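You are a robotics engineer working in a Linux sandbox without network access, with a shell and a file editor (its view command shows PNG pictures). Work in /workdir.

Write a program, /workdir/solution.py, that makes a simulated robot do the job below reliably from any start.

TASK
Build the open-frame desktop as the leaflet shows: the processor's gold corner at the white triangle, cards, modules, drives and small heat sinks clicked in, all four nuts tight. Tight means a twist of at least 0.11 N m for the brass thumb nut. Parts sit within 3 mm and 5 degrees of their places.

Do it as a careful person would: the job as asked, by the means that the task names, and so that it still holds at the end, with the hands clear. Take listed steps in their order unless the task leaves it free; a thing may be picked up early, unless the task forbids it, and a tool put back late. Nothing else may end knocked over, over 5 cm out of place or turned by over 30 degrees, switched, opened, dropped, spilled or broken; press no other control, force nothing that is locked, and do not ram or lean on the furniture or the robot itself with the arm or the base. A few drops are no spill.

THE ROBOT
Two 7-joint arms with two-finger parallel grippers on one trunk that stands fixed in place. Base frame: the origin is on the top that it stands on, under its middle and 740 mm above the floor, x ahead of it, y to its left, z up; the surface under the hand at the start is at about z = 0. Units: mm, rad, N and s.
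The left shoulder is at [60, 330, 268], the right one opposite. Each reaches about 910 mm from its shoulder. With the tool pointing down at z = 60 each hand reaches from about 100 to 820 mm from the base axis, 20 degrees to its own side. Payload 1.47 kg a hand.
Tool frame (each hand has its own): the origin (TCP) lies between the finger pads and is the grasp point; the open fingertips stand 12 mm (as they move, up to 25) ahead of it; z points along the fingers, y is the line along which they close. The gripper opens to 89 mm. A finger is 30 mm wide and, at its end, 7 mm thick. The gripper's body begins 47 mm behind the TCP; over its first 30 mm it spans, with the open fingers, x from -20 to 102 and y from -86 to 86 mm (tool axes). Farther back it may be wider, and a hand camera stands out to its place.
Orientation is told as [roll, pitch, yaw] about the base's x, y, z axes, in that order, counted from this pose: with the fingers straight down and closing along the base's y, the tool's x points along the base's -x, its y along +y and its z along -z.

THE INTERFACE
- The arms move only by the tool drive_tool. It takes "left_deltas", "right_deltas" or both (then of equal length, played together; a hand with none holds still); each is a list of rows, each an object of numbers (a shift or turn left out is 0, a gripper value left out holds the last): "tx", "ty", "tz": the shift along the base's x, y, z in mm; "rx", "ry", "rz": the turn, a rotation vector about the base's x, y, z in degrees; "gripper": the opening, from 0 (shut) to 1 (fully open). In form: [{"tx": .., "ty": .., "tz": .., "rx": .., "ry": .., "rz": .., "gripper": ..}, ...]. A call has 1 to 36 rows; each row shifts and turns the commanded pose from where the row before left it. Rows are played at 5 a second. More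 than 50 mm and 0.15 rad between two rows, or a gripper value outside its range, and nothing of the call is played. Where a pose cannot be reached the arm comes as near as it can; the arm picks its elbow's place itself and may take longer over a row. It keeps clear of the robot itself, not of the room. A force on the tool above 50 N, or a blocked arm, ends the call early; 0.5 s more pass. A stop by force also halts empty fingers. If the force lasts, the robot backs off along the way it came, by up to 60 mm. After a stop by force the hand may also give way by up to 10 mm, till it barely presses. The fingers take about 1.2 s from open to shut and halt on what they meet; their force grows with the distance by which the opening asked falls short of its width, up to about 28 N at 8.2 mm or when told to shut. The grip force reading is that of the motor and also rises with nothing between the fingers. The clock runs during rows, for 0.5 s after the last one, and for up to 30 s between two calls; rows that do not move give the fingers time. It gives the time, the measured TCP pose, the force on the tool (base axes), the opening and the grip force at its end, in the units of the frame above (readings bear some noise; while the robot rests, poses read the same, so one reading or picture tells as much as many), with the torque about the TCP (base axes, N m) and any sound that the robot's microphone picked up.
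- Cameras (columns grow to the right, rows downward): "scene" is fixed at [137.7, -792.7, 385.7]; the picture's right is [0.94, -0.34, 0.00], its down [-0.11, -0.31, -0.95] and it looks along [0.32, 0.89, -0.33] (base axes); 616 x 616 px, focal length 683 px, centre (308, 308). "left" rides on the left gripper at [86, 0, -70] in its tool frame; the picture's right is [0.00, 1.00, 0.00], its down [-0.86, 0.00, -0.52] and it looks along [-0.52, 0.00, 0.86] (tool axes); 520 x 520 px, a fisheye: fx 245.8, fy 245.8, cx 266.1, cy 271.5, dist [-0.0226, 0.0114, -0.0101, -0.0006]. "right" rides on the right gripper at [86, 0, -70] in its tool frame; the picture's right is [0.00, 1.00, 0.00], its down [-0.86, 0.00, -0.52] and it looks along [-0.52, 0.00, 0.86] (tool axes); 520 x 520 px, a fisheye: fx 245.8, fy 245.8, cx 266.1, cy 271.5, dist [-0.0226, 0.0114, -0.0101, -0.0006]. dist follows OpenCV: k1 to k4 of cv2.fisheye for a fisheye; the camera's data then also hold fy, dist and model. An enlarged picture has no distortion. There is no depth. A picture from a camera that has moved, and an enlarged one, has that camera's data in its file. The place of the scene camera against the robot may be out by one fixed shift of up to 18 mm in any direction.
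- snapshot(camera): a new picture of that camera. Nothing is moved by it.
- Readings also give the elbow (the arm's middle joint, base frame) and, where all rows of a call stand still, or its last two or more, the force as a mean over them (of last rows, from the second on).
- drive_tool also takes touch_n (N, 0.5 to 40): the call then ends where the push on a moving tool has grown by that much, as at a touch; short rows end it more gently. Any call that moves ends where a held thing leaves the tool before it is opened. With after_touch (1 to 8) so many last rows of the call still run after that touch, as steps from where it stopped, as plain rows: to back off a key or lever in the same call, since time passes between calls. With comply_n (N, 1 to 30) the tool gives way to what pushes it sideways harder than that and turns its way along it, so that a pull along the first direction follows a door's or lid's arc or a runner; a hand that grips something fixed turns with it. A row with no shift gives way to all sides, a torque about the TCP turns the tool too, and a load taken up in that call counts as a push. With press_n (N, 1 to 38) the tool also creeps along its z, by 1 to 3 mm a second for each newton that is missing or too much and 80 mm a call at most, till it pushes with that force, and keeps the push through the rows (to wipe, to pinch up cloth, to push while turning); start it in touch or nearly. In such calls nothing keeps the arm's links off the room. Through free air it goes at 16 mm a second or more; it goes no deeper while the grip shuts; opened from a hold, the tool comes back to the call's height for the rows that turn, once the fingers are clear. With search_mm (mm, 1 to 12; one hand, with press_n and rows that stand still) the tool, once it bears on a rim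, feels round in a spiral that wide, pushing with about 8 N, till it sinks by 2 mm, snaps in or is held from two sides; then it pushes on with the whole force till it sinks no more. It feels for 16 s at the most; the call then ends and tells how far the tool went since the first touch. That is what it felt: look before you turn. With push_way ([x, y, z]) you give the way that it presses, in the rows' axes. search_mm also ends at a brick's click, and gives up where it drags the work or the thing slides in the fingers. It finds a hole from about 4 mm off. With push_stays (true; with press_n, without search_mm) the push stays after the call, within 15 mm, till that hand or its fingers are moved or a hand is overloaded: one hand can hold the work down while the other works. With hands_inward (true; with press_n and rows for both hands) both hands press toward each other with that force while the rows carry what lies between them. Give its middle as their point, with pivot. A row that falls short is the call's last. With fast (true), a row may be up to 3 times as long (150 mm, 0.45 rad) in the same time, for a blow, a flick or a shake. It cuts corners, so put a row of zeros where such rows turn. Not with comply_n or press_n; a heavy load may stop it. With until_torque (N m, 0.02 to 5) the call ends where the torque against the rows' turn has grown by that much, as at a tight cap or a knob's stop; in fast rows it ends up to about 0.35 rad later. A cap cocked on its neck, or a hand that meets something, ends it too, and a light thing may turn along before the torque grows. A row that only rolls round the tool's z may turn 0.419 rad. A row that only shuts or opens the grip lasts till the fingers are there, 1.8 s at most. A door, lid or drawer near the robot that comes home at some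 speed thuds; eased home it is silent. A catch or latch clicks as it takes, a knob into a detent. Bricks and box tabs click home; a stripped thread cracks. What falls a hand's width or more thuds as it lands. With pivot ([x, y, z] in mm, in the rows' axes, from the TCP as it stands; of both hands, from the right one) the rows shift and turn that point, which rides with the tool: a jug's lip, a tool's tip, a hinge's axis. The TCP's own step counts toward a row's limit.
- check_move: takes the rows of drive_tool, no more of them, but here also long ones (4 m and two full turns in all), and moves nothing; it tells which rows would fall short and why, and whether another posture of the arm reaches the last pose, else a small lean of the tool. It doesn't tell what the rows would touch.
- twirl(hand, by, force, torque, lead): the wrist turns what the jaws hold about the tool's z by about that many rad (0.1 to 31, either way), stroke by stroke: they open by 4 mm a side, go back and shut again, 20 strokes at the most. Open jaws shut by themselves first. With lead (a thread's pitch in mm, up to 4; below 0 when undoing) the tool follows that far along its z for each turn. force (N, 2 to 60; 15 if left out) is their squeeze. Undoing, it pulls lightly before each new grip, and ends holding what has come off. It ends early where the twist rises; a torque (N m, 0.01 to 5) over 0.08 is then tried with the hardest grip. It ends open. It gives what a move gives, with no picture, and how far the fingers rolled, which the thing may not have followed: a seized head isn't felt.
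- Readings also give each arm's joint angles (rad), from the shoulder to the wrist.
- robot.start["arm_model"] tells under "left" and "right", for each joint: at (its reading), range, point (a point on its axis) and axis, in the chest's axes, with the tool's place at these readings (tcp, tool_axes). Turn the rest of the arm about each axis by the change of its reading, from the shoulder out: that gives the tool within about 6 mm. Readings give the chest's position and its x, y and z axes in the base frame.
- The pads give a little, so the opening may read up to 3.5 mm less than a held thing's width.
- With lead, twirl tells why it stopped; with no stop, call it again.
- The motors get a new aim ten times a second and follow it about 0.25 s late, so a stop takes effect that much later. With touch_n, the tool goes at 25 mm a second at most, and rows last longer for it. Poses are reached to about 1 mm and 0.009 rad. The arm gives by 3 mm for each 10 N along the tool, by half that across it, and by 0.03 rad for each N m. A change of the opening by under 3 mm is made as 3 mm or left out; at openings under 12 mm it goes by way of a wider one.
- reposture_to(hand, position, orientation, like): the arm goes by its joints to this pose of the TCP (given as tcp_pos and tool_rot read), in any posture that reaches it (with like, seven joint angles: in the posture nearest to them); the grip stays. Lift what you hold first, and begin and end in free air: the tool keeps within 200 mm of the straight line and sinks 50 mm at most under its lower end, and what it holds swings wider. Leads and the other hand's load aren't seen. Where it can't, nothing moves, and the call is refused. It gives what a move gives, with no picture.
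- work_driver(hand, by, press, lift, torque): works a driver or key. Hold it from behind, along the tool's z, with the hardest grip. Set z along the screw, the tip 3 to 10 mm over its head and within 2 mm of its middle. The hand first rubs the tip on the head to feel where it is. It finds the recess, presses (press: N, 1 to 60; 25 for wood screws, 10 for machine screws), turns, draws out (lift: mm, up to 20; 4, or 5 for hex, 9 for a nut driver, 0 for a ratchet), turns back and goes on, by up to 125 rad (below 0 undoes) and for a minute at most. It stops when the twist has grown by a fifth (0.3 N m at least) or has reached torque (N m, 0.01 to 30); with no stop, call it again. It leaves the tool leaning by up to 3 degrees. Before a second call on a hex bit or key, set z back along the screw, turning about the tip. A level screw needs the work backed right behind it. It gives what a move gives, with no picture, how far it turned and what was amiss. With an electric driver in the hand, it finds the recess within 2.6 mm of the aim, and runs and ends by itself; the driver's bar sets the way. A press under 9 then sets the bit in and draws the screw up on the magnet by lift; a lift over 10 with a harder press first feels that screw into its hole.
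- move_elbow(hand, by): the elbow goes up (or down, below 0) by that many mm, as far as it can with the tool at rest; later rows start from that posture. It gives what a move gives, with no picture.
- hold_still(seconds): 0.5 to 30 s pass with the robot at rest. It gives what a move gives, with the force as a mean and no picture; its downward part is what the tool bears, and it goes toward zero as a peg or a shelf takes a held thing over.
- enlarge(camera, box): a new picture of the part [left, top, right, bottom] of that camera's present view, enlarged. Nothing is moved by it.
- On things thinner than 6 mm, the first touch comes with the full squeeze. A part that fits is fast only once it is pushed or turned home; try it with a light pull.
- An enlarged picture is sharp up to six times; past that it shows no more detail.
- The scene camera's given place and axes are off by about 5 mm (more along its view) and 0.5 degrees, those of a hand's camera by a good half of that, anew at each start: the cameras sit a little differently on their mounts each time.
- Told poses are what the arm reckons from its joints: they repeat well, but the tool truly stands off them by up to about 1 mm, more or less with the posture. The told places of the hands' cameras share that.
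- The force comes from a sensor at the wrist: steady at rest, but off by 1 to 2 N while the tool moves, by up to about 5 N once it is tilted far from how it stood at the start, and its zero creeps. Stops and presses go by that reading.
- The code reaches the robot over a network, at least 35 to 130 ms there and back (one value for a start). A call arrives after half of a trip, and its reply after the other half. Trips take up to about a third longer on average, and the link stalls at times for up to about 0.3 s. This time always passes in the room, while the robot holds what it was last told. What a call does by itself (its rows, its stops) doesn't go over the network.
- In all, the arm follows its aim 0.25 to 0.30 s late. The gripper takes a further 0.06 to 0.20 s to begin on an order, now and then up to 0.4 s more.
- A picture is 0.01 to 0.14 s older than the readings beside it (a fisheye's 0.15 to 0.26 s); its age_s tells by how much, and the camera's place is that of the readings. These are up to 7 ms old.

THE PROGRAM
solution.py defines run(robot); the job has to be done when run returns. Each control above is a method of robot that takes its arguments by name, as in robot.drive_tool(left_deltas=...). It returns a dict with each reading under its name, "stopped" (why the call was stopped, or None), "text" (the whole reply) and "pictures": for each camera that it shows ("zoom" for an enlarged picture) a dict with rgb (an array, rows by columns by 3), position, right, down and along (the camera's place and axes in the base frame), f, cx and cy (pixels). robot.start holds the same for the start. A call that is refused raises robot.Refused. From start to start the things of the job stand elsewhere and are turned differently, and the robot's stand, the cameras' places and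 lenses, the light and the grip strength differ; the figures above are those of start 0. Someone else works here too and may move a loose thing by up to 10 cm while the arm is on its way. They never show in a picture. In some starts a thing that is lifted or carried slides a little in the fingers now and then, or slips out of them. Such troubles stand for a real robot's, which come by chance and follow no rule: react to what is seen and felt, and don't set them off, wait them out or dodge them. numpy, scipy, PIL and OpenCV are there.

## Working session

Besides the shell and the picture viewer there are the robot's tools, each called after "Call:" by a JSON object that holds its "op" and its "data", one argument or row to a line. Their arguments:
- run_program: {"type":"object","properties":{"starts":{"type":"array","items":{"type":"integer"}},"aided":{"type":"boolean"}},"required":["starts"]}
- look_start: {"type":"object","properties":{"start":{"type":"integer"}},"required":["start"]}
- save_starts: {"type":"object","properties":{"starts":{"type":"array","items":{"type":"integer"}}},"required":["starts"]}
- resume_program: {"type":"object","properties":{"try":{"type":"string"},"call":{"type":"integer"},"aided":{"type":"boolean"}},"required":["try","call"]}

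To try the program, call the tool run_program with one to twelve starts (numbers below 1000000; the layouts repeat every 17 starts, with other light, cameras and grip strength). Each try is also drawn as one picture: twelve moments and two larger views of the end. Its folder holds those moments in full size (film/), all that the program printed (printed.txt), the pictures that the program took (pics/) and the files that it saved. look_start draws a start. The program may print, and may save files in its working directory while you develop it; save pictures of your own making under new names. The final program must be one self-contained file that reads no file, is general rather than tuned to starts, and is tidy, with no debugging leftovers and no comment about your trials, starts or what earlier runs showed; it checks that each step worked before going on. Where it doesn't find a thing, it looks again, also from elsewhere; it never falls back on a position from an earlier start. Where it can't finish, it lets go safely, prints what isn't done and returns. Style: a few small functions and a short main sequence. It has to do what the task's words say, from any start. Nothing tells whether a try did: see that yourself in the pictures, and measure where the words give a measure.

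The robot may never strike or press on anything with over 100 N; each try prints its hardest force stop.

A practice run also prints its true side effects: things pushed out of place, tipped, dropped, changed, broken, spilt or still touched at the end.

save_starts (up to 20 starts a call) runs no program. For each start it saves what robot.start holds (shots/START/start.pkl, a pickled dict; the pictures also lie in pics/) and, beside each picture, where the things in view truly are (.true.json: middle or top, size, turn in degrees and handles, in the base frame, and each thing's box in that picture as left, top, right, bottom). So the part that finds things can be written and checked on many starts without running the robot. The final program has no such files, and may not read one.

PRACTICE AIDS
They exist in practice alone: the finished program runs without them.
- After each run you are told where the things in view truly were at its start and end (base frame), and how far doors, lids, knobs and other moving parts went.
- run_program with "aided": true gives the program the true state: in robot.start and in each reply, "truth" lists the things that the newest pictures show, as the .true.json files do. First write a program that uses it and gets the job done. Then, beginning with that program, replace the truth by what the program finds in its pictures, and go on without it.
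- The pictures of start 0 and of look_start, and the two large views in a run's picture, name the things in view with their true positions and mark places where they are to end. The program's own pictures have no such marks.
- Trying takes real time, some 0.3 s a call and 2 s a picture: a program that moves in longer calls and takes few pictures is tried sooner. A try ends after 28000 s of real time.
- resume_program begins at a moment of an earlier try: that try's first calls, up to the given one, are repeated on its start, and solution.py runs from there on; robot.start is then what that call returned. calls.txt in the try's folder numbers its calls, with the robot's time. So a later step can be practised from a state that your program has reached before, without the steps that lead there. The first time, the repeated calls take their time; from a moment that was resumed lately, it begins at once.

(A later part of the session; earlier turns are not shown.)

```bash
cd /workdir; cat src/d_arm.py src/e_robot.py
```

```text
# ---------------------------------------------------------------- the arms

OPEN = 89.0
TOOL_DOWN = pose(turn=np.pi * Y)
# The right arm's links when it stands straight up, from its foot: the joint that carries each, and its box.
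LINKS = [(0, (0, 0, 0, 0, -50, 270, 50)), (0, (-20, 20, -20, 20, -35, -30, 44)), (1, (-15, 15, -15, 85, 253, 283, 38)),
         (2, (-20, 20, 85, 95, 243, 392, 28)), (2, (-10, 10, -10, 85, 355, 390, 32)), (3, (0, 0, 0, 10, 400, 520, 44)),
         (3, (25, 70, -85, 45, 540, 578, 32)), (4, (-40, 45, -85, -80, 575, 665, 32)),
         (4, (-37, -13, -80, 12, 645, 665, 32)), (4, (-25, -25, 0, 0, 660, 770, 44)),
         (5, (-43, -7, -65, -50, 815, 922, 24)), (6, (-110, -13, -35, 33, 892, 915, 30)),
         (6, (-101, -101, 0, 0, 895, 985, 41)), (6, (-70, -70, 0, 0, 930, 940, 40))]
PALM = [(-5, 5, -33, 33, -100, -67, 20), (-7, 7, -22, 22, -125, -110, 30), (-58, -28, -18, 18, -131, -84),
        (0, 0, -20, 20, -165, -160, 38), (74, 102, -13, 13, -100, -62), (35, 80, -4, 4, -130, -90)]
TRUNK = [(0, 0, 0, 0, 0, 80, 48), (-110, 35, -15, 15, 110, 135, 15), (-70, -70, 0, 0, 100, 700, 30)]


def fingertip(gap):
    """How far the fingertips stand ahead of the TCP."""
    return np.sqrt(55 ** 2 - (gap / 2 - 9) ** 2) - 30


def finger_rows(gap):
    y, tip = gap / 2, fingertip(gap)
    rows = [(-15, 15, y, y + 7, tip - 40, tip), (-9, 9, y + 7, y + 14, tip - 45, tip - 11),
            (-15, 15, min(y + 3, 14), y + 18, -60, tip - 54), (-15, 15, y + 3, y + 18, tip - 54, tip - 40),
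            (-10, 10, y + 14, y + 33, tip - 72, tip - 50), (-8, 8, y + 25, y + 52 - gap / 9, -95, tip - 62)]
    return [(x0, x1, side * y0, side * y1, z0, z1) for x0, x1, y0, y1, z0, z1 in rows for side in (1, -1)]


def hand_boxes(gap, slack=0.0):
    """The room that the hand takes up as each finger opens by slack."""
    ends = np.array([finger_rows(gap), finger_rows(min(gap + 2 * slack, OPEN))]).reshape(2, -1, 3, 2)
    return Boxes.of(list(np.stack([ends.min((0, 3)), ends.max((0, 3))], -1).reshape(-1, 6)) + PALM)


def between_fingers(gap):
    return Boxes.of([(-15, 15, -gap / 2 - 1, gap / 2 + 1, fingertip(gap) - 40, fingertip(gap))])


@lru_cache(maxsize=8)
def hand_shape(gap):
    """The parts of the hand that its own camera sees."""
    return Shape([box("dark", *row) for row in finger_rows(gap)[:10] + [(-28, 28, -55, 55, -130, -45)]])


def downward(position, yaw):
    return pose(position, np.multiply.outer(yaw, Z)) @ TOOL_DOWN


class Kinematics:
    """One arm's joints and links, for stacks of joint angles."""

    def __init__(self, start, side):
        model = start["arm_model"][side]
        chest = pose_of_axes(start["chest position"], *start["chest axes"])
        self.limits = np.array(model["range"]).T
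        self.points, self.axes = placed(chest, np.array(model["point"])), turned(chest, unit(np.array(model["axis"])))
        self.zero, self.tcp = np.array(model["at"]), chest @ pose_of_axes(model["tcp"], *model["tool_axes"])
        self.foot = self.points[0] * [1, 1, 0]
        self.rolling = np.eye(7)[6] * (self.axes[6] @ self.tcp[:3, 2]).round()  # the joints' change as the tool rolls
        self.carriers = [joint for joint, _ in LINKS]
        self.links = Boxes.of(row for _, row in LINKS)
        self.links.poses[:, 1, 3] *= self.axes[0, 2].round()
        self.links = self.links.at(pose(self.foot))
        self.links.poses = inv(self.frames(np.zeros(7))[self.carriers]) @ self.links.poses

    def frames(self, joints):
        """How the foot and each of the seven links have moved."""
        moves = pose(turn=(joints - self.zero)[..., None] * self.axes)
        moves[..., :3, 3] = self.points - np.einsum("...nij,nj->...ni", moves[..., :3, :3], self.points)
        frames = [np.broadcast_to(np.eye(4), moves.shape[:-3] + (4, 4))]
        for joint in range(7):
            frames.append(frames[-1] @ moves[..., joint, :, :])
        return np.stack(frames, -3)

    def tool(self, joints):
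        return self.frames(joints)[..., 7, :, :] @ self.tcp

    def link_boxes(self, joints):
        return Boxes(self.frames(joints)[..., self.carriers, :, :] @ self.links.poses, self.links.half, self.links.radius)

    def solve(self, tools, joints, swivel=None, rounds=25):
        """Joint angles for the tool poses, from a first guess, and whether they reach them."""
        joints = np.array(np.broadcast_to(joints, tools.shape[:-2] + (7,)))
        weights = np.r_[np.full(3, 1 / 300), 1, 1, 1]
        for turn in range(rounds + 1):
            frames = self.frames(joints)
            tool = frames[..., 7, :, :] @ self.tcp
            error = step_between(tool, tools) * weights
            if turn == rounds:
                break
            axes = np.einsum("...nij,nj->...ni", frames[..., :7, :3, :3], self.axes)
            points = np.einsum("...nij,nj->...ni", frames[..., :7, :3, :3], self.points) + frames[..., :7, :3, 3]
            rates = np.concatenate([np.cross(axes, tool[..., None, :3, 3] - points), axes], -1) * weights
            inverse = rates @ inv(np.swapaxes(rates, -1, -2) @ rates + 2e-4 * np.eye(6))
            wish = np.zeros_like(joints)
            if swivel is not None and turn < rounds - 4:
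                wish[..., 2] = 0.7 * (swivel - joints[..., 2])
            step = wish + (inverse @ (error[..., None] - np.swapaxes(rates, -1, -2) @ wish[..., None]))[..., 0]
            joints = joints + step / np.maximum(1, np.abs(step[..., :6]).max(-1, keepdims=True) / 0.5)
            joints[..., :6] = np.clip(joints[..., :6], self.limits[0, :6] + 0.06, self.limits[1, :6] - 0.06)
        if swivel is not None:
            joints[..., 6] = (joints[..., 6] + np.pi) % (2 * np.pi) - np.pi
        inside = (np.abs(joints[..., 6]) < self.limits[1, 6] - 0.1) & (joints[..., 3] > 0.4)
        return joints, inside & (np.abs(error).max(-1) < 1e-3)

    def guess(self, tools, swivel, twist):
        """A first guess of the joint angles, with the elbow up."""
        wrist = backed(tools, 240)[..., :3, 3] - self.foot
        bearing = np.arctan2(wrist[..., 1], wrist[..., 0]) * self.axes[0, 2]
        joints = np.tile([0, 0, swivel, 1.9, twist, 1.2, 0], bearing.shape + (1,))
        joints[..., 0] = bearing - swivel
        joints[..., 6] = turn_of(inv(self.tool(joints)) @ tools)[..., 2] * self.rolling[6]
        return joints
POSTURES = [(0, 0), (0.6, 0), (-0.6, 0), (0, 1.5), (0, -1.5), (1.1, 0), (-1.1, 0)]  # elbow swivel, wrist twist
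PARKED = np.array([0, -0.8, 0, 1.7, 0, 1.65, 0])
NO_BOXES = Boxes.of([])


def strain(joints):
    """How awkward postures are."""
    return (np.abs(joints[..., 2]) + np.abs(joints[..., 4]) + np.abs(joints[..., 6]) / 2) / 4 + 0.15 / np.abs(joints[..., 5])


class Arm(Kinematics):
    """One arm: its readings, its hand camera and its moves."""

    def __init__(self, robot, side):
        super().__init__(robot.start, side)
        self.robot, self.side = robot, side
        self.other, self.held, self.held_gap, self.clicks = None, None, 0.0, 0
        self.read(robot.start)
        self.aim = self.place
        self.mount = np.eye(4)  # the camera's true pose in its told one
        self.tint = tint_of(robot.start["pictures"][side]["rgb"][:345])
        self.first_view = self.view_of(robot.start["pictures"][side])

    def read(self, reply):
        self.joints, self.gap = np.array(reply[self.side + "_joint angles"]), reply[self.side + "_finger_gap"]
        turn = Rotation.from_euler("xyz", reply[self.side + "_tool_rot"]).as_rotvec()
        self.place = pose(reply[self.side + "_tcp_pos"], turn) @ TOOL_DOWN
        self.force = np.array(reply[self.side + "_contact_force"])

    def call(self, control, **arguments):
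        try:
            reply = getattr(self.robot, control)(**arguments)
        except self.robot.Refused as refusal:
            raise Refusal(f"{control} was refused: {refusal}") from None
        self.read(reply)
        self.other.read(reply)
        self.clicks += "snap" in reply.get("heard", "")
        if reply["stopped"] or control == "twirl" or "press_n" in arguments:
            self.aim = self.place
        for arm in (self, self.other):
            if arm.held and arm.gap < arm.held_gap / 2:
                raise Trouble(f"the {arm.lose().name} slipped out of the fingers")
        return reply

    def lose(self):
        """Takes note that the held part now lies somewhere below the hand."""
        part, self.held = self.held, None
        part.put(raised(part.place, -part.outline()[:, 2].min()))
        part.strayed = True
        return part

    def hand(self):
        """The hand and what it holds, in the tool's axes."""
        return hand_boxes(self.gap) + (self.held.body.at(self.held.local) if self.held else NO_BOXES)

    def boxes(self, joints):
        return self.link_boxes(joints) + hand_boxes(self.gap).at(self.tool(joints))

    def room_for(self, joints, hand, scene):
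        """The clearance of the arm, and of a hand on it, from the scene and from the arm itself."""
        links, hand = self.link_boxes(joints), hand.at(self.tool(joints))
        upper, fore = links[:5], links[10:]
        return np.minimum.reduce([links[2:].clearance(scene) - 8, hand.clearance(scene),
                                  (hand + fore).clearance(upper) - 8, hand.clearance(links[5:10]) - 8])

    def postures(self, stops, hand, scene, margin):
        """For each of many ways, a posture at its first stop from which the tool gets to the others; and whether there is one."""
        joints, found = np.zeros((len(stops[0]), 7)), np.zeros(len(stops[0]), bool)
        for swivel, twist in POSTURES:
            left = np.flatnonzero(~found)
            for k, tools in enumerate(stops):
                if len(left) and k == 0:
                    bent, reached = self.solve(tools[left], self.guess(tools[left], swivel, twist), swivel)
                    joints[left] = bent
                elif len(left):
                    bent, reached = self.solve(tools[left], joints[left], rounds=8)
                if len(left):
                    left = left[reached][self.room_for(bent[reached], NO_BOXES if k else hand, scene) >= (0 if k else margin)]
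            found[left] = True
        return joints, found

    def route(self, goal, scene):
        """Postures by way of which the arm gets to the goal without touching anything."""
        hand, ends = self.hand(), np.array([self.joints, goal])
        margin = min(20, self.room_for(ends, hand, scene).min() - 1.5)

        def free(a, b):
            steps = np.linspace(a, b, 2 + int(np.abs(b - a).max() / 0.04))
            return self.room_for(steps, hand, scene).min() >= margin

        def detours(end, spread):
            shifts = np.array([(0, 0, 0), (0, 0, 50), (0, 0, 110), (0, 0, 190)] * 3, float)
            shifts[4:] += RNG.normal(0, spread, (8, 3))
            vias, reached = self.solve(pose(shifts) @ self.tool(end), end, rounds=10)
            return [end] + [via for via in vias[1:][reached[1:]] if free(end, via)]

        if free(*ends):
            return [goal]
        for spread in (40, 80, 120, 120):
            pairs = itertools.product(detours(ends[0], spread), detours(ends[1], spread))
            for a, b in sorted(pairs, key=lambda vias: np.abs(np.diff([ends[0], *vias, goal], axis=0)).sum())[1:50]:
                if free(a, b):
                    return [via for via in (a, b) if np.abs(via - ends).max(1).min() > 1e-6] + [goal]
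        raise Trouble(f"there is no free way for the {self.side} arm")

    def travel(self, goal, scene):
        if np.abs(goal - self.joints).max() > 0.04:
            for joints in self.route(goal, scene):
                self.swing(joints)

    def swing(self, goal, splits=3):
        """Goes straight by the joints: in stages, where the tool would stray far or the robot refuses the whole way."""
        tools = self.tool(np.linspace(self.joints, goal, 13))
        path, chord = tools[:, :3, 3], np.linspace(*tools[[0, -1], :3, 3], 13)
        reply = None
        if not splits or np.linalg.norm(path - chord, axis=1).max() < 120 and path[:, 2].min() > chord[:, 2].min() - 35:
            turn = Rotation.from_matrix((tools[-1] @ inv(TOOL_DOWN))[:3, :3]).as_euler("xyz")
            with contextlib.suppress(Refusal) if splits else contextlib.nullcontext():
                reply = self.call("reposture_to", hand=self.side, position=path[-1].tolist(), orientation=turn.tolist(), like=goal.tolist())
        if reply is None:
            self.swing((self.joints + goal) / 2, splits - 1)
            self.swing(goal, splits - 1)
        elif reply["stopped"]:
            raise Trouble(reply["stopped"])
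        else:
            self.aim = tools[-1]

    def drive(self, rows, **options):
        return self.call("drive_tool", **{self.side + "_deltas": rows}, **options)

    def slide(self, goal, speed=150, **options):
        """Takes the tool along a straight line. Tells whether it got there."""
        step = step_between(self.aim, goal)
        count = int(np.clip(np.ceil(max(np.linalg.norm(step[:3]) * 5 / speed, np.linalg.norm(step[3:]) / 0.12)), 1, 36))
        row = dict(zip(("tx", "ty", "tz", "rx", "ry", "rz"), (np.r_[step[:3], step[3:] / DEG] / count).tolist()))
        self.aim = goal
        return not self.drive([row] * count, **options)["stopped"]

    def lower(self, depth, speed=12):
        """Lowers the hand till it touches something. Tells whether it did."""
        return not self.slide(raised(self.aim, -depth), speed, touch_n=4)

    def press(self, force):
        """Pushes straight down in small steps, till something clicks, gives way or bears the force; then eases off."""
        clicks, start, idle = self.clicks, self.place, self.force
        for _ in range(18):
            push, drift = self.force - idle, step_between(start, self.place)[:3]
            if self.clicks > clicks or push[2] > force - 1.5 or drift[2] < -3:
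                break
            step = np.r_[np.clip(0.1 * push[:2] - 0.7 * drift[:2], -1, 1), -min(2 + push[2] / 4, 4, 0.4 * (force - push[2]))]
            self.slide(pose(step) @ self.aim)
        self.slide(self.place, speed=30)

    def feel_round(self, radius):
        self.drive([{"tz": 0}] * 5, press_n=10, push_way=[0, 0, -1], search_mm=radius)

    def rock(self, point, turn):
        """Pushes down while the tool turns about a point: to one side, to the other and back."""
        rows = [dict(zip(("rx", "ry", "rz"), (way * turn / DEG / 4).tolist())) for way in np.repeat((0, 1, -1, -1, 1), 4)]
        self.drive(rows, press_n=12, push_way=[0, 0, -1], pivot=(point - self.place[:3, 3]).tolist())

    def open_to(self, gap):
        self.drive([{"gripper": float(np.clip(gap / OPEN, 0, 1))}])

    def view_of(self, picture, points=None):
        return View(picture, self.mount, self.tint, [(hand_shape(round(self.gap)), self.place)], (self, self.joints, points))

    def look_at(self, points, widest=170):
        """An enlarged picture that holds the points."""
        self.call("hold_still", seconds=0.5)
        pixels = pixels_of(self.first_view.lens, placed(inv(self.place @ CAMERA_IN_TOOL @ self.mount), points)).clip(60, 460)
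        middle, half = (pixels.max(0) + pixels.min(0)) / 2, np.clip(np.ptp(pixels, axis=0).max() / 2, 42, widest)
        box = np.r_[middle - half, middle + half].clip(20, 500)
        return self.view_of(self.robot.enlarge(camera=self.side, box=box.tolist())["pictures"]["zoom"], points)

    def viewpoint(self, target, distance, scene, unlike=(), heading=None):
        """A posture from which the camera sees the target from above, if possible from a new side."""
        count = 160
        lean, bearing = 40 * DEG * RNG.random(count), 2 * np.pi * RNG.random(count)
        sights = pose(turn=lean[:, None] * np.c_[np.cos(bearing), np.sin(bearing), np.zeros(count)])
        yaw = 2 * np.pi * RNG.random(count) if heading is None else heading + RNG.normal(0, 0.2, count)
        cameras = pose(target) @ sights @ backed(downward(np.zeros(3), yaw), distance) @ pose(turn=np.pi / 2 * Z)
        tools = cameras @ pose(turn=-16 * DEG * X) @ inv(CAMERA_IN_TOOL)
        joints, found = self.postures([tools], self.hand(), scene, 20)
        ray = Boxes.of([(0, 0, 0, 0, 60, distance - 130, 12)]).at(cameras)
        found &= np.minimum(ray.clearance(scene), ray.clearance(self.link_boxes(joints)) - 15) > 0
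        cost = 2 * lean + 0.3 * np.abs(joints - self.joints).max(1) + np.abs(joints[:, 2]) / 2
        for view in unlike:
            cost += 4 * np.maximum(0, 0.55 - np.arccos(unit(target - view.camera[:3, 3]) @ cameras[:, :3, 2].T * 0.9999))
        if not found.any():
            raise Trouble(f"the {self.side} camera has no view of {np.round(target)}")
        return joints[np.argmin(np.where(found, cost, np.inf))]
```

```bash
cd /workdir; cat src/f_models.py src/g_parts.py
```

```text
# ---------------------------------------------------------------- the things of the job
# The frame's x points to the drive bays and its y to the ports. A part's origin is the middle of what goes into its seat.

#<FRAME
BOARD = 20
SOCKET = np.array([-3, 25])
STUDS = list(itertools.product((-25, 25), repeat=2))
# Colour, middle, size and height above the board.
SLOTS = {"memory 1": ("black", -66, 25, 7, 138.5, 7), "memory 2": ("black", 60, 25, 7, 138.5, 7),
         "graphics": ("blue", -118, 35, 7.1, 89.6, 10), "network": ("white", -162, 35, 7.1, 39.6, 10),
         "power": ("white", 56, -88, 15.6, 56.6, 10), "flash": ("black", -78, -88, 6.8, 25.5, 6.5),
         "coin": ("black", -142, -88, 8.7, 25.5, 10), "chipset": ("grey", -4, -88, 27.8, 27.8, 2.5),
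         "regulator": ("grey", -3, 80, 49.8, 9.8, 2.3)}
BAYS = {"orange": (131, -30), "teal": (131, 15), "purple": (131, 60)}
FRAME = ([box("white", -175, 175, -130, 130, 0, 10), block("green", -48, 0, 244, 244, BOARD - 1.6, BOARD),
          block("black", *SOCKET, 43, 43, BOARD, BOARD + 3.8), block("gold", *SOCKET, 32.1, 32.1, BOARD, BOARD + 4),
          box("black", 92, 170, -46, 76, 10, 12), box("steel", -168, -104, 103, 111, BOARD, BOARD + 11.5)]
         + [block(colour, x, y, x_size, y_size, BOARD, BOARD + top) for colour, x, y, x_size, y_size, top in SLOTS.values()]
         + [block("black", x, y, 76.5, 16, 12, 38.4) for x, y in BAYS.values()]
         + [box("steel", x0, x1, 104, 124, BOARD, BOARD + top) for x0, x1, top in
            ((-78, -61, 28), (-56, -40, 16), (-34, -4, 12), (2, 20, 30), (27, 42, 16))]
         + [block("black", x, y, size, size, BOARD, BOARD + 0.5) for x, y, size in
            ((-134, 60, 8), (-134, 30, 10), (-110, -85, 14), (-42, -65, 8), (-42, -105, 10))])
FRAME_BODY = bounds(FRAME) + Boxes.of([(x, x, y, y, BOARD, 78, 2.5) for x, y in SOCKET + STUDS]
                                      + [(-110, -90, -60, 95, BOARD, BOARD + 8), (-40, 40, -60, -30, BOARD, BOARD + 8)])
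#>
#<LEAFLET
LEAFLET = [prism("white", [(0, 0), (262, 150), (0, 150)], -212, 212, 1)]
LEAFLET_BODY = Boxes.of([(0, 80, -215, 215, -40, 302, 6)]).at(pose(turn=np.arctan2(150, 262) * Y))
#>
#<PARTS_RACK
DRIVE_HOLDERS = {"orange": (132, 40, 8), "teal": (132, 85, 8), "purple": (132, -5, 8)}
MEMORY_HOLDERS = {"memory 2": (44, 0, 8), "memory 1": (0, 0, 8)}
PARTS_RACK = ([box("grey", -58, 179, -29, 109, 0, 8), block("grey", 0, 0, 22, 22, 8, 18), block("grey", 55, 70, 15.6, 56.6, 8, 18),
               block("grey", 10, 75, 13, 23, 8, 28), block("grey", -35, 74, 8.7, 25.5, 8, 18)]
              + [block("grey", x, y, 76.5, 16, 8, 30) for x, y, _ in DRIVE_HOLDERS.values()])
#>
#<CARD_RACK
CARD_RACK = ([box("grey", -119, 68, -83.5, 83.5, 0, 8), block("grey", -54.4, -10, 7, 89.6, 8, 17.5),
              block("grey", -101.4, -11.4, 7, 39.6, 8, 17.5), block("grey", -101, 53, 12, 11, 8, 18),
              block("grey", -101.4, -38, 8, 8, 8, 45)] + [block("grey", x, -63, 3, 8, 8, 45) for x in (-57, -37)]
             + [block("grey", x, 0, 7, 138.5, 8, 14) for x in (0, 44)]
             + [block("grey", x, y, 13, 8, 8, 35) for x in (0, 44) for y in (-62, 62)])
#>
#<PROCESSOR
PROCESSOR = [block("green", 0, 0, P(37.5), P(37.5), 0, P(1.6)), block("grey", 0, 0, P(31.2), P(31.2), 1.6, 4.9),
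             prism("gold", [(P(-14.4), P(-14.4)), (0, P(-14.4)), (P(-14.4), 0)], 4.9, 5)]
#>
#<CHIPSET_SINK
CHIPSET_SINK = ([block("black", 0, 0, 34, 34, 0, 2), block("brass", 0, 0, 34, 34, 2, 13.9)]
                + [block("gold", x, y, 3, 3, 13.9, 14) for x, y in itertools.product(np.linspace(-15.5, 15.5, 7), repeat=2)])
#>
#<REGULATOR_SINK
REGULATOR_SINK = ([block("black", 0, 0, 56, 16, 0, P(5.3))]
                  + [block("black", x, y, 3, 3, 5, 22) for x in np.linspace(-26.5, 26.5, 11) for y in (-6.5, 0, 6.5)])
#>
#<COOLER
PINS = [*itertools.product(np.linspace(-28.5, 28.5, 13), np.linspace(-17.5, 17.5, 8)),
        *itertools.product(np.linspace(-17.5, 17.5, 8), (-28.5, -23, 23, 28.5))]
COOLER = ([block("grey", 0, 0, 60, 60, 0, 5), block("steel", 0, 0, 60, 38, 5, 25.9), block("steel", 0, 0, 38, 60, 5, 25.9)]
          + [block("white", x, y, 2.9, 2.9, 25.9, 26) for x, y in PINS] + [rod("black", x, y, 2.3, 5, 5.1) for x, y in STUDS])
#>
#<FAN
FAN = ([block("dark", 0, 0, 60, 60, 0, 15), rod("steel", 0, 0, 28.5, 15, 15.05), rod("white", 0, 0, 12.3, 15, 15.1)]
       + [rod("black", x, y, 2.3, 15, 15.1) for x, y in STUDS])
#>
#<NUT
NUT = [rod("ochre", 0, 0, P(4.5), 0, 3), rod("ochre", 0, 0, P(8.6), P(3), 11), rod("any", 0, 0, P(2.1), 11, 11.1)]
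#>
#<MEMORY
MEMORY = [block("black", 0, 0, 1.4, 133, 0, 8), block("red", 0, 0, P(6.5), P(132), 8, P(36))]
#>
#<POWER
POWER = ([block("white", 0, 0, P(10), P(51), 0, P(12)), block("yellow", 0, 0, 1.6, P(51.8), 12, P(41.8))]
         + [block("dark", 0, y * 17, P(12.6), P(10.5), P(28.3), P(39.5)) for y in (-1, 0, 1)]
         + [rod("any", y * 17, P(20), P(3.8), -6.5, 6.5, 0) for y in (-1, 0, 1)])
#>
#<FLASH
FLASH = [block("black", 0, 0, 1.4, 20, 0, 8), block("blue", 0, 0, P(6.2), P(22.8), 8, P(44))]
#>
#<COIN
COIN = [rod("grey", 0, 10, 10, -1.6, 1.6, 0)]
#>
#<NETWORK
BRACKET = [box("steel", -2.7, 15.2, 82, 83, 10, 72), box("steel", -2.7, 15.2, 83, 92.5, 71.5, 72)]
NETWORK = BRACKET + [block("gold", 0, 0, 1.7, 32, 1.2, 5.4), block("green", 0, 0, 1.6, 33.8, 0, 10),
                     box("green", -0.8, 0.8, -30, 82, 10, 62), box("black", 0.8, 9.8, 0, 24, 24, 48),
                     box("grey", 0.8, 14, 60.5, 82, 18, 34), box("grey", 0.8, 14, 60.5, 82, 40, 56)]
GRAPHICS = BRACKET + [block("gold", 0, 0, 1.7, 82, 1.2, 5.4), block("black", 0, 0, 1.6, 83.8, 0, 10),
                      box("black", -0.8, 0.8, -66, 82, 10, 62), box("dark", 0.8, 14.6, -62, 70, 12.3, 59.7),
                      box("grey", 0.8, 8, -62, 70, 59.7, 60), rod("steel", 2, 36, 22.3, 14.6, 14.7, 0),
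                      rod("dark", 2, 36, 9.8, 14.6, 14.8, 0)]
#>
#<DRIVE
DRIVE_CAP = [(89.5, 34.3), (104.5, 34.3), (106, 32.9), (106, -32.9), (104.5, -34.3), (89.5, -34.3)]


def drive(colour):
    return [block("dark", 0, 0, 70, 9.6, 0, 91), block("white", 0, 0, 59, 9.8, 31, 67), block(colour, 0, 0, 59, 9.8, 67, 82),
            prism(colour, DRIVE_CAP, -5.8, 5.8, 1)]
#>
class Thing:
    """Something on the table. It may rest on, or be held by, a base that it moves with."""

    def __init__(self, name, solids, body=None):
        self.name, self.shape, self.body = name, Shape(solids), bounds(solids) if body is None else body
        self.base = self.local = self.first_place = None
        self.strayed = False  # it may have tumbled

    def put(self, place, base=None):
        self.base, self.local = base, place if base is None else inv(base.place) @ place

    @property
    def place(self):
        return self.local if self.base is None else self.base.place @ self.local

    @property
    def sight(self):
        return self.shape, self.place

    @property
    def middle(self):
        return placed(self.place, self.shape.middle)

    def outline(self, margin=0.0):
        """The corners of a box round the thing."""
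        return placed(self.place, np.array(list(itertools.product(*zip(self.shape.low - margin, self.shape.high + margin)))))


UPRIGHT = np.eye(4)
ON_EITHER_FACE = [pose(turn=side * np.pi / 2 * Y) for side in (1, -1)]
ON_A_FACE = ON_EITHER_FACE[:1]
ON_ITS_SIDE = [pose(turn=np.pi / 2 * X)]
TUMBLED = [UPRIGHT] + ON_EITHER_FACE + [pose(turn=quarters * np.pi / 2 * X) for quarters in (1, 2, 3)]
SLACK = 4.0  # how far each open finger stands off what it is to grip


@dataclass
class Grips:
    """Ways to hold a part: the tool's poses in the part's axes, the widths between the fingers, and how poor each is."""
    tools: np.ndarray
    widths: np.ndarray
    costs: np.ndarray

    def __getitem__(self, which):
        return Grips(self.tools[which], self.widths[which], self.costs[which])

    def clearance(self, place, scene, slack=SLACK, spare=0.0):
        gaps = np.zeros(len(self.widths))
        for width in np.unique(self.widths):
            same = self.widths == width
            gaps[same] = hand_boxes(width + 2 * spare, slack).at(place @ self.tools[same]).clearance(scene, 5)
        return gaps


def grips_on(pinch, middle):
    """The tool's pose, the width and the cost of many grips on two opposite faces."""
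    axis, low, high = pinch[0], np.array(pinch[1::2]), np.array(pinch[2::2])
    (closing, u, v), size, centre = np.roll(np.eye(3), -axis, 0), high - low, (low + high) / 2
    shares, overhang = np.linspace(-0.5, 0.5, 21), max(0, abs(centre - middle)[axis] - 40)
    face = (shares[:, None, None] * u + shares[:, None] * v).reshape(-1, 3) * size
    for angle, offset in itertools.product(np.arange(0, 360, 15) * DEG, np.arange(-7, 8) * (8 if size @ (u + v) > 45 else 4)):
        z = np.cos(angle) * u + np.sin(angle) * v
        x = np.cross(closing, z)
        under = face[np.abs(face @ x - offset) < 15]
        for depth in (3, 6, 8, 11, 15, 22, 30) if len(under) > 40 else ():
            tip = (under @ z).min() + depth
            touched = under[under @ z < tip]
            spread = np.sqrt(touched.var(0).sum()) + 0.1
            lever = np.linalg.norm(np.cross(centre + touched.mean(0) - middle, closing))
            cost = (8 + lever) / (6 * spread) + 2 / depth + abs(touched.mean(0) @ x - offset) / 15
            if cost < 3.6:
                for side in (1, -1):
                    origin = centre + offset * x + (tip - fingertip(size[axis])) * z
                    yield pose_of_axes(origin, side * x, side * closing, z), size[axis], cost + overhang / 8


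class Part(Thing):
    """A thing to be built in.

    seat is its place on the frame, where it fits in so many turns about the upright and goes in by depth.
    pinches are boxes whose opposite faces the fingers may grip: the axis across them, then x0, x1, y0, y1, z0, z1.
    It may be lying in those rests, or be at home: on that rack, at that place.
    """
    spins = np.eye(4)[None]  # the turns of a round part about its axis

    def __init__(self, name, solids, seat, turns, depth, pinches, lying=(), home=None, clicks=True):
        super().__init__(name, solids)
        self.seat, self.equals = pose(seat), (self.spins[:, None] @ turns_about(Z, turns)).reshape(-1, 4, 4)
        self.depth, self.pinches, self.lying, self.home, self.clicks = depth, pinches, list(lying), home, clicks
        self.stretch = 0.003 + 0.5 / self.shape.radius
        self.done, self.mishaps = False, collections.Counter()
        self.tried = []  # where it has been reached for in vain

    def put(self, place, base=None):
        super().put(place, base)
        if base is None and self.home and self.is_near(self.holder, 4, 0.1):
            super().put(place, self.home[0])

    def is_near(self, place, shift, turn):
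        """Tells whether the part is within a shift and a turn of a place."""
        step = step_between(place @ pose(self.shape.middle), self.place @ pose(self.shape.middle))
        return np.linalg.norm(step[:3]) < shift and np.linalg.norm(step[3:]) < turn

    def shun(self, arm, grip):
        """Makes a grip that did not work, those like it and the arm that tried it less welcome."""
        self.grips.costs += np.abs(self.grips.tools - grip.tools[0])[:, :3, :3].max((1, 2)) < 0.3
        self.mishaps[arm] += 1

    def hidden_by(self, arm):
        """Tells whether too little of the part shows between the fingers to measure it there."""
        return False

    @property
    def seats(self):
        return self.seat @ self.equals

    @property
    def entered(self):
        """The height above its seat under which the part is surely past the rim."""
        return max(1.5, self.depth / 3)

    @property
    def holder(self):
        return self.home[0].place @ pose(self.home[1])

    @cached_property
    def rests(self):
        """The different ways up in which the part may come to lie."""
        rests = []
        for rest in TUMBLED:
            if all((turned(self.equals, rest[2, :3]) @ known[2, :3]).max() < 0.99 for known in rests):
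                rests.append(rest)
        return rests

    @cached_property
    def lookalikes(self):
        """The turns about its middle after which the part fills the same room, but is not the same."""
        size, middle, turns = self.shape.high - self.shape.low, self.shape.middle, [np.eye(4)]
        for turn in pose(turn=Rotation.create_group("O").as_rotvec()):
            same = any(np.allclose(turn[:3, :3], (known @ equal)[:3, :3], atol=0.01) for known in turns for equal in self.equals)
            if np.allclose(np.abs(turned(turn, size)), size, atol=1) and not same:
                turns.append(turn)
        return [pose(middle) @ turn @ pose(-middle) for turn in turns[1:]]

    @cached_property
    def grips(self):
        found = []
        for pinch in self.pinches:
            grips = Grips(*map(np.array, zip(*grips_on(pinch, self.shape.skin[0].mean(0)))))
            grips = grips[grips.clearance(np.eye(4), self.body, spare=0.6) > 0.2]
            is_round = self.spins[-1, pinch[0], pinch[0]] < 0.99
            found += [(spin @ grips.tools, grips.widths, grips.costs) for spin in self.spins[:6 if is_round else 1]]
        return Grips(*map(np.concatenate, zip(*found)))

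    def marked(self, place, view):
        """The place, turned so that the part's mark lies on the one in the view."""
        return place


class Processor(Part):
    def marked(self, place, view):
        places = place @ turns_about(Z, 4)
        spots = view.pixels(placed(places, ring((-9.8, -9.8, 5), 1.8)))
        gold = likeness(view.colours(spots), list(COLOURS).index("gold")).mean(1) * (placed(inv(place), view.camera[:3, 3])[2] > 20)
        return places[np.argmax(gold + [0.1, 0, 0, 0])]


class Nut(Part):
    entered, spins, width, pitch, stroke = 7.5, turns_about(Z, 12), 17.6, 0.7, 150 * DEG
    turned = 0.0  # how far it has gone onto its stud


class Coin(Part):
    """It clicks in only with its own top up, which no picture tells. In its holder it has rolled against the slot's end."""
    spins = pose(10 * Z) @ turns_about(X, 12) @ pose(-10 * Z)

    def put(self, place, base=None):
        shift = placed(inv(self.holder) @ place, self.shape.middle) - self.shape.middle
        super().put(self.holder @ pose(shift) if base is None and np.linalg.norm(shift) < 4 else place, base)

    def hidden_by(self, arm):
        return arm.gap < 10

    @property
    def seats(self):
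        return super().seats[:None if self.strayed else 2]

    @property
    def holder(self):
        return super().holder @ pose(10 * Z, 6 * DEG * X) @ pose(-10 * Z)


class Rack(Thing):
    """A rack, which is known by the coloured parts that stand in it."""

    def __init__(self, name, solids, stock):
        super().__init__(name, solids)
        stock = [solid for solids, holder in stock for solid in moved(solids, pose(holder))]
        self.stock, self.stocked = Shape(stock), Shape(solids + stock)


def slot(name, height=BOARD + 4):
    return (*SLOTS[name][1:3], height)


def across(axes, x, y, z0, z1):
    return [("xyz".index(axis), -x, x, -y, y, z0, z1) for axis in axes]


BRACKET_PINCHES = [(2, -2.7, 15.2, 76, 83, 10, 72), (1, -2.7, 15.2, 82, 83, 62, 72)]


def leaflet_steps(parts_rack, card_rack):
    """The parts, step by step as the leaflet has them."""
    return [
        [Processor("processor", PROCESSOR, (*SOCKET, BOARD + 5), 1, 4,
                   across("xy", 15.3, 15.3, 1.6, 4.9) + across("xy", 18.75, 18.75, 0, 1.6) + across("z", 15.3, 15.3, 0, 4.9),
                   home=(parts_rack, (0, 0, 18)), clicks=False)],
        [Part("chipset heat sink", CHIPSET_SINK, slot("chipset", BOARD + 2), 4, 3, across("xyz", 17, 17, 0, 14)),
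         Part("regulator heat sink", REGULATOR_SINK, slot("regulator", BOARD + 2), 2, 3, across("xyz", 28, 8, 0, 22), ON_ITS_SIDE)],
        [Part("processor cooler", COOLER, (*SOCKET, BOARD + 10), 2, 50, across("xyz", 30, 30, 0, 26), clicks=False)],
        [Part("cooler fan", FAN, (*SOCKET, BOARD + 36), 4, 24, across("xyz", 30, 30, 0, 15), clicks=False)],
        [Nut("thumb nut", NUT, (*(SOCKET + stud), BOARD + 51), 1, 9, across("x", 8.8, 8.8, 3, 11) + across("z", 7, 7, 0, 11),
             clicks=False) for stud in STUDS],
        [Part("memory stick", MEMORY, slot(name), 2, 3, [(0, -3.3, 3.3, -66, 66, 8, 36), (2, -0.7, 0.7, -66, 66, 0, 36)],
              ON_A_FACE, (card_rack, holder)) for name, holder in MEMORY_HOLDERS.items()],
        [Part("power module", POWER, slot("power"), 2, 6,
              [(0, -6.5, 6.5, -22, 22, 16, 39.5), (1, -0.8, 0.8, -26, 26, 12, 42), (1, -5, 5, -25.5, 25.5, 0, 12),
               (2, -5, 5, -26, 26, 0, 42)], ON_A_FACE, (parts_rack, (55, 70, 8))),
         Part("flash module", FLASH, slot("flash"), 2, 3.5, across("xy", 3.1, 11.4, 8, 44) + across("z", 3.1, 10, 0, 44), ON_A_FACE, (parts_rack, (10, 75, 8))),
         Coin("coin cell", COIN, slot("coin"), 2, 6, across("x", 1.6, 7, 3, 17) + across("y", 1.6, 10, 7, 13),
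              ON_A_FACE, (parts_rack, (-35, 74, 8)))],
        [Part("network card", NETWORK, slot("network"), 1, 6,
              [(0, -0.8, 0.8, -30, 60, 10, 62), (0, -0.8, 9.8, 0, 24, 24, 48), (1, 0.8, 9.8, 0, 24, 24, 48),
               (2, 0.8, 9.8, 0, 24, 24, 48), (2, -0.8, 0.8, 20, 80, 10, 62), (2, -0.8, 0.8, -15, 15, 0, 62),
               (1, -0.8, 0.8, -17, 17, 0, 10), (2, 0.8, 14, 60.5, 82, 18, 56), (1, 0.8, 14, 60.5, 83, 18, 56),
               *BRACKET_PINCHES], ON_EITHER_FACE, (card_rack, (-101.3, -11.2, 8))),
         Part("graphics card", GRAPHICS, slot("graphics"), 1, 6,
              [(0, -0.8, 14.6, -62, 70, 12, 60), (2, -0.8, 0.8, -40, 40, 0, 62), (2, 0.8, 14.6, -62, 70, 12.3, 60),
               (2, -0.8, 0.8, 44, 80, 10, 62), *BRACKET_PINCHES], ON_EITHER_FACE, (card_rack, (-54.3, -10, 8)))],
        [Part(colour + " disk drive", drive(colour), (*BAYS[colour], 18), 2, 20.5,
              [(1, -35, 35, -5.8, 5.8, 60, 106), (0, -34.8, 34.8, -5, 5, 20, 106)], ON_ITS_SIDE, (parts_rack, holder))
         for colour, holder in DRIVE_HOLDERS.items()]]
```

```bash
cd /workdir; cat src/h_bench.py src/i_find.py src/j_plan.py
```

```text
# ---------------------------------------------------------------- the bench

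class Bench:
    """The two arms, the room and the things in it."""

    def __init__(self, robot):
        self.arms = left, right = Arm(robot, "left"), Arm(robot, "right")
        left.other, right.other = right, left
        self.frame, self.leaflet = Thing("frame", FRAME, FRAME_BODY), Thing("leaflet", LEAFLET, LEAFLET_BODY)
        self.racks = (Rack("parts rack", PARTS_RACK, [(drive(colour), holder) for colour, holder in DRIVE_HOLDERS.items()]),
                      Rack("card rack", CARD_RACK, [(MEMORY, holder) for holder in MEMORY_HOLDERS.values()]))
        self.steps = leaflet_steps(*self.racks)
        self.parts = [part for step in self.steps for part in step]
        self.first_views = []
        self.set_walls(680, table_edge([left.first_view], 1, 420) - 8)
        self.unknown = Boxes.of([(150, 900, -900, 900, 0, 115), (500, 900, -300, 500, 0, 270), (-200, 150, -900, 900, 0, 60)])

    def set_walls(self, back, left):
        self.back, self.left = back, left
        self.room = Boxes.of(TRUNK + [(-400, 1000, -900, 900, -200, 0), (back, 1000, -900, 900, 0, 1200),
                                      (-400, 1000, left, 1000, 0, 1200), (-400, 130, left - 25, left, 260, 1200)])
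        self.walls = Shape([box("grey", back, 1200, -1200, 1200, -1, 800), box("grey", -1200, 1200, left, 1200, -1, 800),
                            box("grey", -1200, -40, -1200, 1200, -1, 0), rod("grey", 0, 0, 52, 0, 150)]
                           + [rod("white", *arm.foot[:2], 66, 0, 150) for arm in self.arms]), np.eye(4)

    def found(self, *without):
        things = self.frame, self.leaflet, *self.racks, *self.parts
        return [thing for thing in things if thing.local is not None and thing not in without]

    def sights(self, *without):
        return [thing.sight for thing in self.found(*without)]

    def bodies(self, *without):
        return sum((thing.body.at(thing.place) for thing in self.found(*without)), self.room)

    def scene(self, arm, *without, parked=False):
        """All that the arm must keep clear of, with the other arm where it is or parked."""
        return self.bodies(arm.held, *without) + self.unknown + arm.other.boxes(PARKED if parked else arm.other.joints)

    def park(self, arm):
        arm.travel(PARKED, self.scene(arm))

    def go(self, arm, joints):
        """Takes an arm to a posture, with the other one out of the way."""
        self.park(arm.other)
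        arm.travel(joints, self.scene(arm))

    def look(self, points, distance, unlike=(), heading=None, arms=None):
        """A view of the points, by the nearest arm that can get one, with an empty hand if possible."""
        target = points.mean(0)
        for arm in arms or sorted(self.arms, key=lambda arm: (bool(arm.held), np.linalg.norm(arm.foot - target))):
            with contextlib.suppress(Trouble):
                self.go(arm, arm.viewpoint(target, distance, self.scene(arm, parked=True), unlike, heading))
                return arm.look_at(points)
        raise Trouble(f"no camera gets a view of {np.round(target)}")

    def look_again(self, view):
        arm, joints, points = view.station
        self.go(arm, joints)
        if arm.gap < OPEN - 3:
            arm.open_to(OPEN)
        return arm.look_at(points)
# ---------------------------------------------------------------- finding things

WHOLE_TABLE = np.array([330, 110]), 600
SURE = 0.24  # the quality of a fit from which on a thing counts as seen


def sweep(bench):
    """Views of the whole table."""
    views = []
    for y, x in itertools.product(np.linspace(bench.left - 110, -330, 5), (130, 320, 510)):
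        with contextlib.suppress(Trouble):
            views.append(bench.look(ring((x, y, 0), 175), 400))
    return views


def follow(bench, thing, views):
    """Takes note of where the frame or a rack now stands."""
    def fitted(guess, spread):
        return fit(thing.shape, guess, showing(views, thing.middle), np.array(spread), bench.sights(thing), finest=0.35)

    thing.put(refit(fitted, thing.place, [1.5, 1.5, 0.2, 0.002, 0.002, 0.008], [20, 20, 0.2, 0.002, 0.002, 0.12])[0])


def resweep(bench, part):
    """The first views of the whole table once more, marked with where the part may have come to."""
    views = []
    for old in bench.first_views:
        with contextlib.suppress(Trouble):
            view = bench.look_again(old)
            explained = view.covered([(other.shape, place) for other in bench.parts if other.done for place in (other.place, other.first_place)])
            view.novelty = np.maximum(view.changes_since(old) * (1 - 0.7 * explained), view.covered([(part.shape, part.first_place)]))
            views.append(view)
    if not views:
        raise Trouble("the cameras cannot get over the table")
    for thing in (bench.frame, *bench.racks):
        follow(bench, thing, views)
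    return views


def views_round(bench, thing, count):
    """Close views of a thing, each from another side."""
    views = []
    for _ in range(count):
        views.append(bench.look(thing.outline(14), max(260, 190 + thing.shape.radius), views))
    return views


def search(bench, thing, views, around, radius, marked=()):
    """The most likely place of a thing near around, and its quality."""
    if isinstance(thing, Rack):
        known, middle = bench.sights(thing, *bench.parts) + [bench.walls], thing.stock.middle
        return best_of(fit(thing.stocked, place @ pose(middle, turn * Z) @ pose(-middle), showing(views, placed(place, middle)),
                           np.array([3, 3, 0.3, 0.003, 0.003, 0.04]), known, finest=0.35) for turn in (0, np.pi)
                       for place, _ in Hunt(thing.stock, views, around, radius + 60, known).finds([UPRIGHT], floors=(8, 8))[:3])
    if not isinstance(thing, Part):
        known, spin = ([bench.frame.sight], 0.25) if thing is bench.leaflet else ([], np.pi)
        return best_of(Hunt(thing.shape, views, around, radius, known).finds([UPRIGHT], spin=spin)[0] for _ in range(2))
    if thing.strayed:
        return search_strayed(bench, thing, views, around, radius, marked)
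    return search_part(bench, thing, views, around, radius)


def search_part(bench, part, views, around, radius):
    """Tries the places where a part should be, and then the ways in which it may stand or lie near around."""
    solid, finds = bench.bodies(part, *bench.parts), []
    hunt = Hunt(part.shape, views, around, radius, bench.sights(part, *bench.racks) + [bench.walls], [rack.sight for rack in bench.racks],
                credit=lambda places: np.clip(1.8 + part.body.at(places).clearance(solid, 0) / 5, 0.2, 1))

    def tried(place, spread):
        return fit(part.shape, place, showing(views, placed(place, part.shape.middle)), np.array(spread), hunt.others)

    if part.local is not None and radius < 50:
        finds.append(tried(part.place, [2, 2, 1, 0.03, 0.03, 0.04]))
    if part.home and np.linalg.norm(part.holder[:2, 3] - around[:2]) < 1.5 * radius:
        finds.append(refit(tried, part.holder, [1.2, 1.2, 0.4, 0.005, 0.005, 0.01], [1.2, 1.2, 0.4, 0.08, 0.08, 0.02]))
        if finds[-1][1] > SURE:
            return finds[-1]
    on_rack = part.home is not None
    finds.append(hunt.finds([UPRIGHT], [0.15 * on_rack], (0, 9 * on_rack), np.pi if on_rack else np.pi / len(part.seats))[0])
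    finds += [hunt.finds([rest], [0.3 * on_rack], (0, 9 * on_rack))[0] for rest in part.lying]
    return best_of(finds)


def search_strayed(bench, part, views, around, radius, marked=()):
    """Looks for a part that has fallen, in any position and on top of anything, where the marked views allow it."""
    def credit(places):
        letdowns = sum(np.linalg.norm((placed(places, part.shape.middle) - tried)[..., :2], axis=-1) < 20 for tried in part.tried)
        fresh = np.clip(freshness(part.shape, places, marked) / 0.5, 0.15, 1) if marked else 1
        return fresh * 0.65 ** (letdowns * (radius > 50))

    def favoured(place, spread):
        place, quality = hunt.fitted(place, spread)
        return place, 1.15 * quality

    under = bench.sights(part)
    relief = relief_of(under, around, radius + 2 * part.shape.radius)
    hunt = Hunt(part.shape, views, around, radius, [bench.walls], under, relief, credit)
    finds = hunt.finds(part.rests, (0.3, 1.6), (-min(part.shape.radius / 3, 20), 6))
    if part.local is not None:
        finds.append(hunt.fitted(part.place, [5, 5, 5, 0.1, 0.1, 0.1]))
    for place, height in [(raised(bench.frame.place @ part.seat, 2), 2)] + ([(part.holder, 0.4)] if part.home else []):
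        if np.linalg.norm(placed(place, part.shape.middle)[:2] - around[:2]) < 1.5 * radius:
            finds.append(favoured(place, [1, 1, height, 0.02, 0.02, 0.01]))
    best = best_of(finds)[0]
    finds += [hunt.fitted(best @ turn, [2, 2, 2, 0.04, 0.04, 0.04]) for turn in part.lookalikes]
    return best_of(finds + [favoured(settled(part.shape, best_of(finds)[0], relief), [1.5, 1.5, 0.4, 0.015, 0.015, 0.04])])


def locate(bench, thing):
    """Finds a thing from close by: where it was last seen, else anywhere on the table, or where that has changed."""
    best = (thing.place, 0.0), []
    for attempt, where in enumerate(("changed", "changed", "anywhere") if thing.strayed else ("there", "there", "anywhere", "changed")):
        with contextlib.suppress(Trouble):
            marked = resweep(bench, thing) if where == "changed" and isinstance(thing, Part) else []
            thing.strayed |= bool(marked)
            if where != "there":
                thing.put(search(bench, thing, marked or sweep(bench), *WHOLE_TABLE, marked)[0])
            views = views_round(bench, thing, 2 + thing.strayed)
            best = max(best, (search(bench, thing, views, thing.middle, 22, marked), views), key=lambda found: found[0][1])
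        (place, quality), views = best
        if quality > SURE - 0.025 * attempt:
            thing.put(place)
            thing.first_place = thing.first_place if thing.strayed else place
            return views
    thing.put(place)
    raise Trouble(f"the {thing.name} was not found")


def calibrate(bench, arm):
    """Finds how the arm's camera sits on its mount, from views of the frame with the hand turned four ways."""
    frame = bench.frame
    middle = placed(frame.place, np.array([-45.0, 0, BOARD]))
    bearing = np.arctan2(*(middle - arm.foot)[1::-1])
    views = []
    for heading in (50, 135, 225, 310):
        with contextlib.suppress(Trouble):
            views.append(bench.look(ring(middle, 135), 280, heading=bearing + heading * DEG, arms=[arm]))
    if len(views) < 2:
        return 0.0
    place, quality = fit(frame.shape, frame.place, views, np.array([5, 5, 0.5, 0.002, 0.002, 0.02]),
                         mount_spread=np.array([3, 3, 3, 0.005, 0.005, 0.005]))
    if quality > 0.2:
        frame.put(place)
    else:
        arm.mount[:] = np.eye(4)
    return quality


def find_parts(bench, views):
    """Finds the parts, big ones first. Doubtful ones are looked for again among the rest."""
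    doubtful = {part: (None, -1) for part in sorted(bench.parts, key=lambda part: -part.shape.radius)}
    for needed in (0.32, 0.3, 0.25, -1):
        for part in list(doubtful):
            found = (search_strayed if needed < 0 else search_part)(bench, part, views, *WHOLE_TABLE)
            doubtful[part] = best_of([doubtful[part], found])
            if doubtful[part][1] > needed:
                part.first_place = doubtful.pop(part)[0]
                part.put(part.first_place)


def survey(bench):
    """Calibrates the cameras, and finds the walls and every thing."""
    views = [arm.first_view for arm in bench.arms]
    bench.frame.put(search(bench, bench.frame, views, np.array([330, 130]), 200)[0])
    for arm in bench.arms:
        if calibrate(bench, arm) < 0.2:
            locate(bench, bench.frame)
            calibrate(bench, arm)
    leaflet = search(bench, bench.leaflet, views, np.array([620, 100]), 200)
    bench.leaflet.put(leaflet[0])
    bench.unknown = bench.unknown[[0, 2]]
    bench.first_views = sweep(bench)
    views = list(bench.first_views)
    bench.leaflet.put(best_of([leaflet, search(bench, bench.leaflet, views, bench.leaflet.middle, 120)])[0])
    bench.set_walls(table_edge(views, 0, bench.leaflet.place[0, 3] + 120), table_edge(views, 1, bench.left - 40) + 6)
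    for rack in bench.racks:
        rack.put(search(bench, rack, views, *WHOLE_TABLE)[0])
        views += locate(bench, rack)
    find_parts(bench, views)
    bench.unknown = Boxes.of([(195, 400, -40, 200, 0, 60)]).at(bench.racks[0].place)
# ---------------------------------------------------------------- choosing grips

APPROACH = 65.0  # how far short of a grip the hand stops to look
LIFT = 60.0
HOVER = 40.0  # how far above its seat's mouth a part stops
HANDOVER = 3.0  # the cost of passing a part to the other hand


def kinds_of(tools, costs):
    """The usable grips from the cheapest on, the cheapest one of each way of turning the hand, and each grip's way."""
    order = np.argsort(costs)[:np.isfinite(costs).sum()]
    _, firsts, kinds = np.unique(tools[order, :3, :3].round(2) + 0, axis=0, return_index=True, return_inverse=True)
    return order, order[firsts], kinds.ravel()


def usable(bench, arm, part, grips, place, stops_of, most_lean):
    """The cost of each grip with the part at a place, infinite where the arm cannot use it, and the postures to arrive in."""
    scene, tools = bench.scene(arm, part, parked=True), place @ grips.tools
    lean = np.arccos(np.clip(-tools[:, 2, 2], -1, 1))
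    upright, gaps, joints = (lean < most_lean) & np.isfinite(grips.costs), np.zeros(len(tools)), np.zeros((len(tools), 7))
    gaps[upright] = grips[upright].clearance(place, scene)
    costs = np.where(gaps > 0.8, grips.costs + 1.5 / np.maximum(gaps, 0.8) + 3 * (lean / most_lean) ** 1.5, np.inf)
    order, firsts, kinds = kinds_of(tools, costs)
    if len(order):
        postures, found = arm.postures(stops_of(tools[firsts]), hand_boxes(30), scene, 5)
        costs[order] += np.where(found, strain(postures) + part.mishaps[arm] / 2, np.inf)[kinds]
        joints[order] = postures[kinds]
    return Grips(grips.tools, grips.widths, costs), joints


def at_pick(bench, arm, part, grips):
    return usable(bench, arm, part, grips, part.place, lambda tools: [backed(tools, APPROACH), tools, raised(tools, LIFT)], 80 * DEG)


def at_seat(bench, arm, part, grips):
    """The cost of setting the part in with each grip, the best of its seats for that, and the postures to arrive in."""
    def stops(tools):
        return [raised(tools, part.depth + HOVER), tools, backed(tools, APPROACH)]

    options = [usable(bench, arm, part, grips, bench.frame.place @ seat, stops, 50 * DEG) for seat in part.seats]
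    costs, joints = np.array([option.costs for option, _ in options]), np.array([joints for _, joints in options])
    costs += np.linalg.norm(placed(inv(part.seat) @ part.seats[:, None] @ grips.tools, 15 * Z)[..., :2], axis=-1) / 30
    best = costs.argmin(0)
    return costs.min(0), part.seats[best], joints[best, np.arange(len(best))]


def handed_on(part, grips):
    """The part's grips with the cost of taking it over from one of the given grips, and from which."""
    firsts = kinds_of(grips.tools, grips.costs)[1]
    givers = firsts[np.argsort(grips.costs[firsts] + RNG.random(len(firsts)))[:30]]
    costs = np.full((len(givers), len(part.grips.costs)), np.inf)
    for row, giver in zip(costs, givers):
        apart = part.grips.tools[:, :3, 2] @ grips.tools[giver, :3, 2] < 0.3
        gaps = part.grips[apart].clearance(np.eye(4), hand_boxes(grips.widths[giver], SLACK).at(grips.tools[giver]))
        row[apart] = np.where(gaps > 2, grips.costs[giver] + HANDOVER + 4 / np.maximum(gaps, 2), np.inf)
    return Grips(part.grips.tools, part.grips.widths, part.grips.costs + costs.min(0)), givers[costs.argmin(0)]


def choose(bench, part, options):
    """From pairs of an arm and its possible grips: the best arm, and the grips by which the part goes from hand to hand."""
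    best, least = None, np.inf
    stages = [(arm, [grips], []) for arm, grips in options]
    for first, layers, links in stages:
        if np.isfinite(layers[-1].costs).any():
            costs = at_seat(bench, first.other if len(links) % 2 else first, part, layers[-1])[0]
            if costs.min() < least:
                chain = [np.argmin(costs + 0.1 * RNG.random(len(costs)))]
                for link in links[::-1]:
                    chain.insert(0, link[chain[0]])
                best, least = (first, [layer[[k]] for layer, k in zip(layers, chain)]), costs.min()
            if len(links) < 2 and layers[-1].costs.min() + HANDOVER + 2 < least:
                takers, link = handed_on(part, layers[-1])
                stages.append((first, layers + [takers], links + [link]))
    if best is None:
        raise Trouble(f"no grip gets the {part.name} into its place")
    return best


def meeting(bench, giver, part, grip):
    """Postures of both arms in which the giver shows the part, and the other hand stands ready for the grip."""
    taker, count = giver.other, 3000
    places = pose(RNG.uniform((220, -150, 130), (450, 200, 320), (count, 3)), Rotation.random(count, RNG).as_rotvec())
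    gives, takes = places @ inv(part.local), places @ grip.tools[0]
    natural = sum(tools[:, :3, 2] @ unit(np.array([100, -arm.foot[1], -400])) for arm, tools in ((giver, gives), (taker, takes)))
    chosen = np.argsort(-natural)[:120]
    gives, takes, scene = gives[chosen], takes[chosen], bench.scene(giver, parked=True)
    give_joints, given = giver.postures([gives, backed(gives, APPROACH)], giver.hand(), scene, 20)
    take_joints, taken = taker.postures([backed(takes, APPROACH), takes], hand_boxes(grip.widths[0], SLACK),
                                        bench.scene(taker, part, parked=True), 20)
    closed = taker.solve(takes, take_joints, rounds=8)[0]
    room = np.minimum(giver.boxes(give_joints).clearance(taker.link_boxes(closed)),
                      giver.link_boxes(give_joints).clearance(taker.boxes(closed)))
    costs = np.where(given & taken & (room > 15), strain(give_joints) + strain(take_joints) + places[chosen, 2, 3] / 200, np.inf)
    if np.isinf(costs.min()):
        raise Trouble(f"the hands cannot meet at the {part.name}")
    return give_joints[costs.argmin()], take_joints[costs.argmin()]
```

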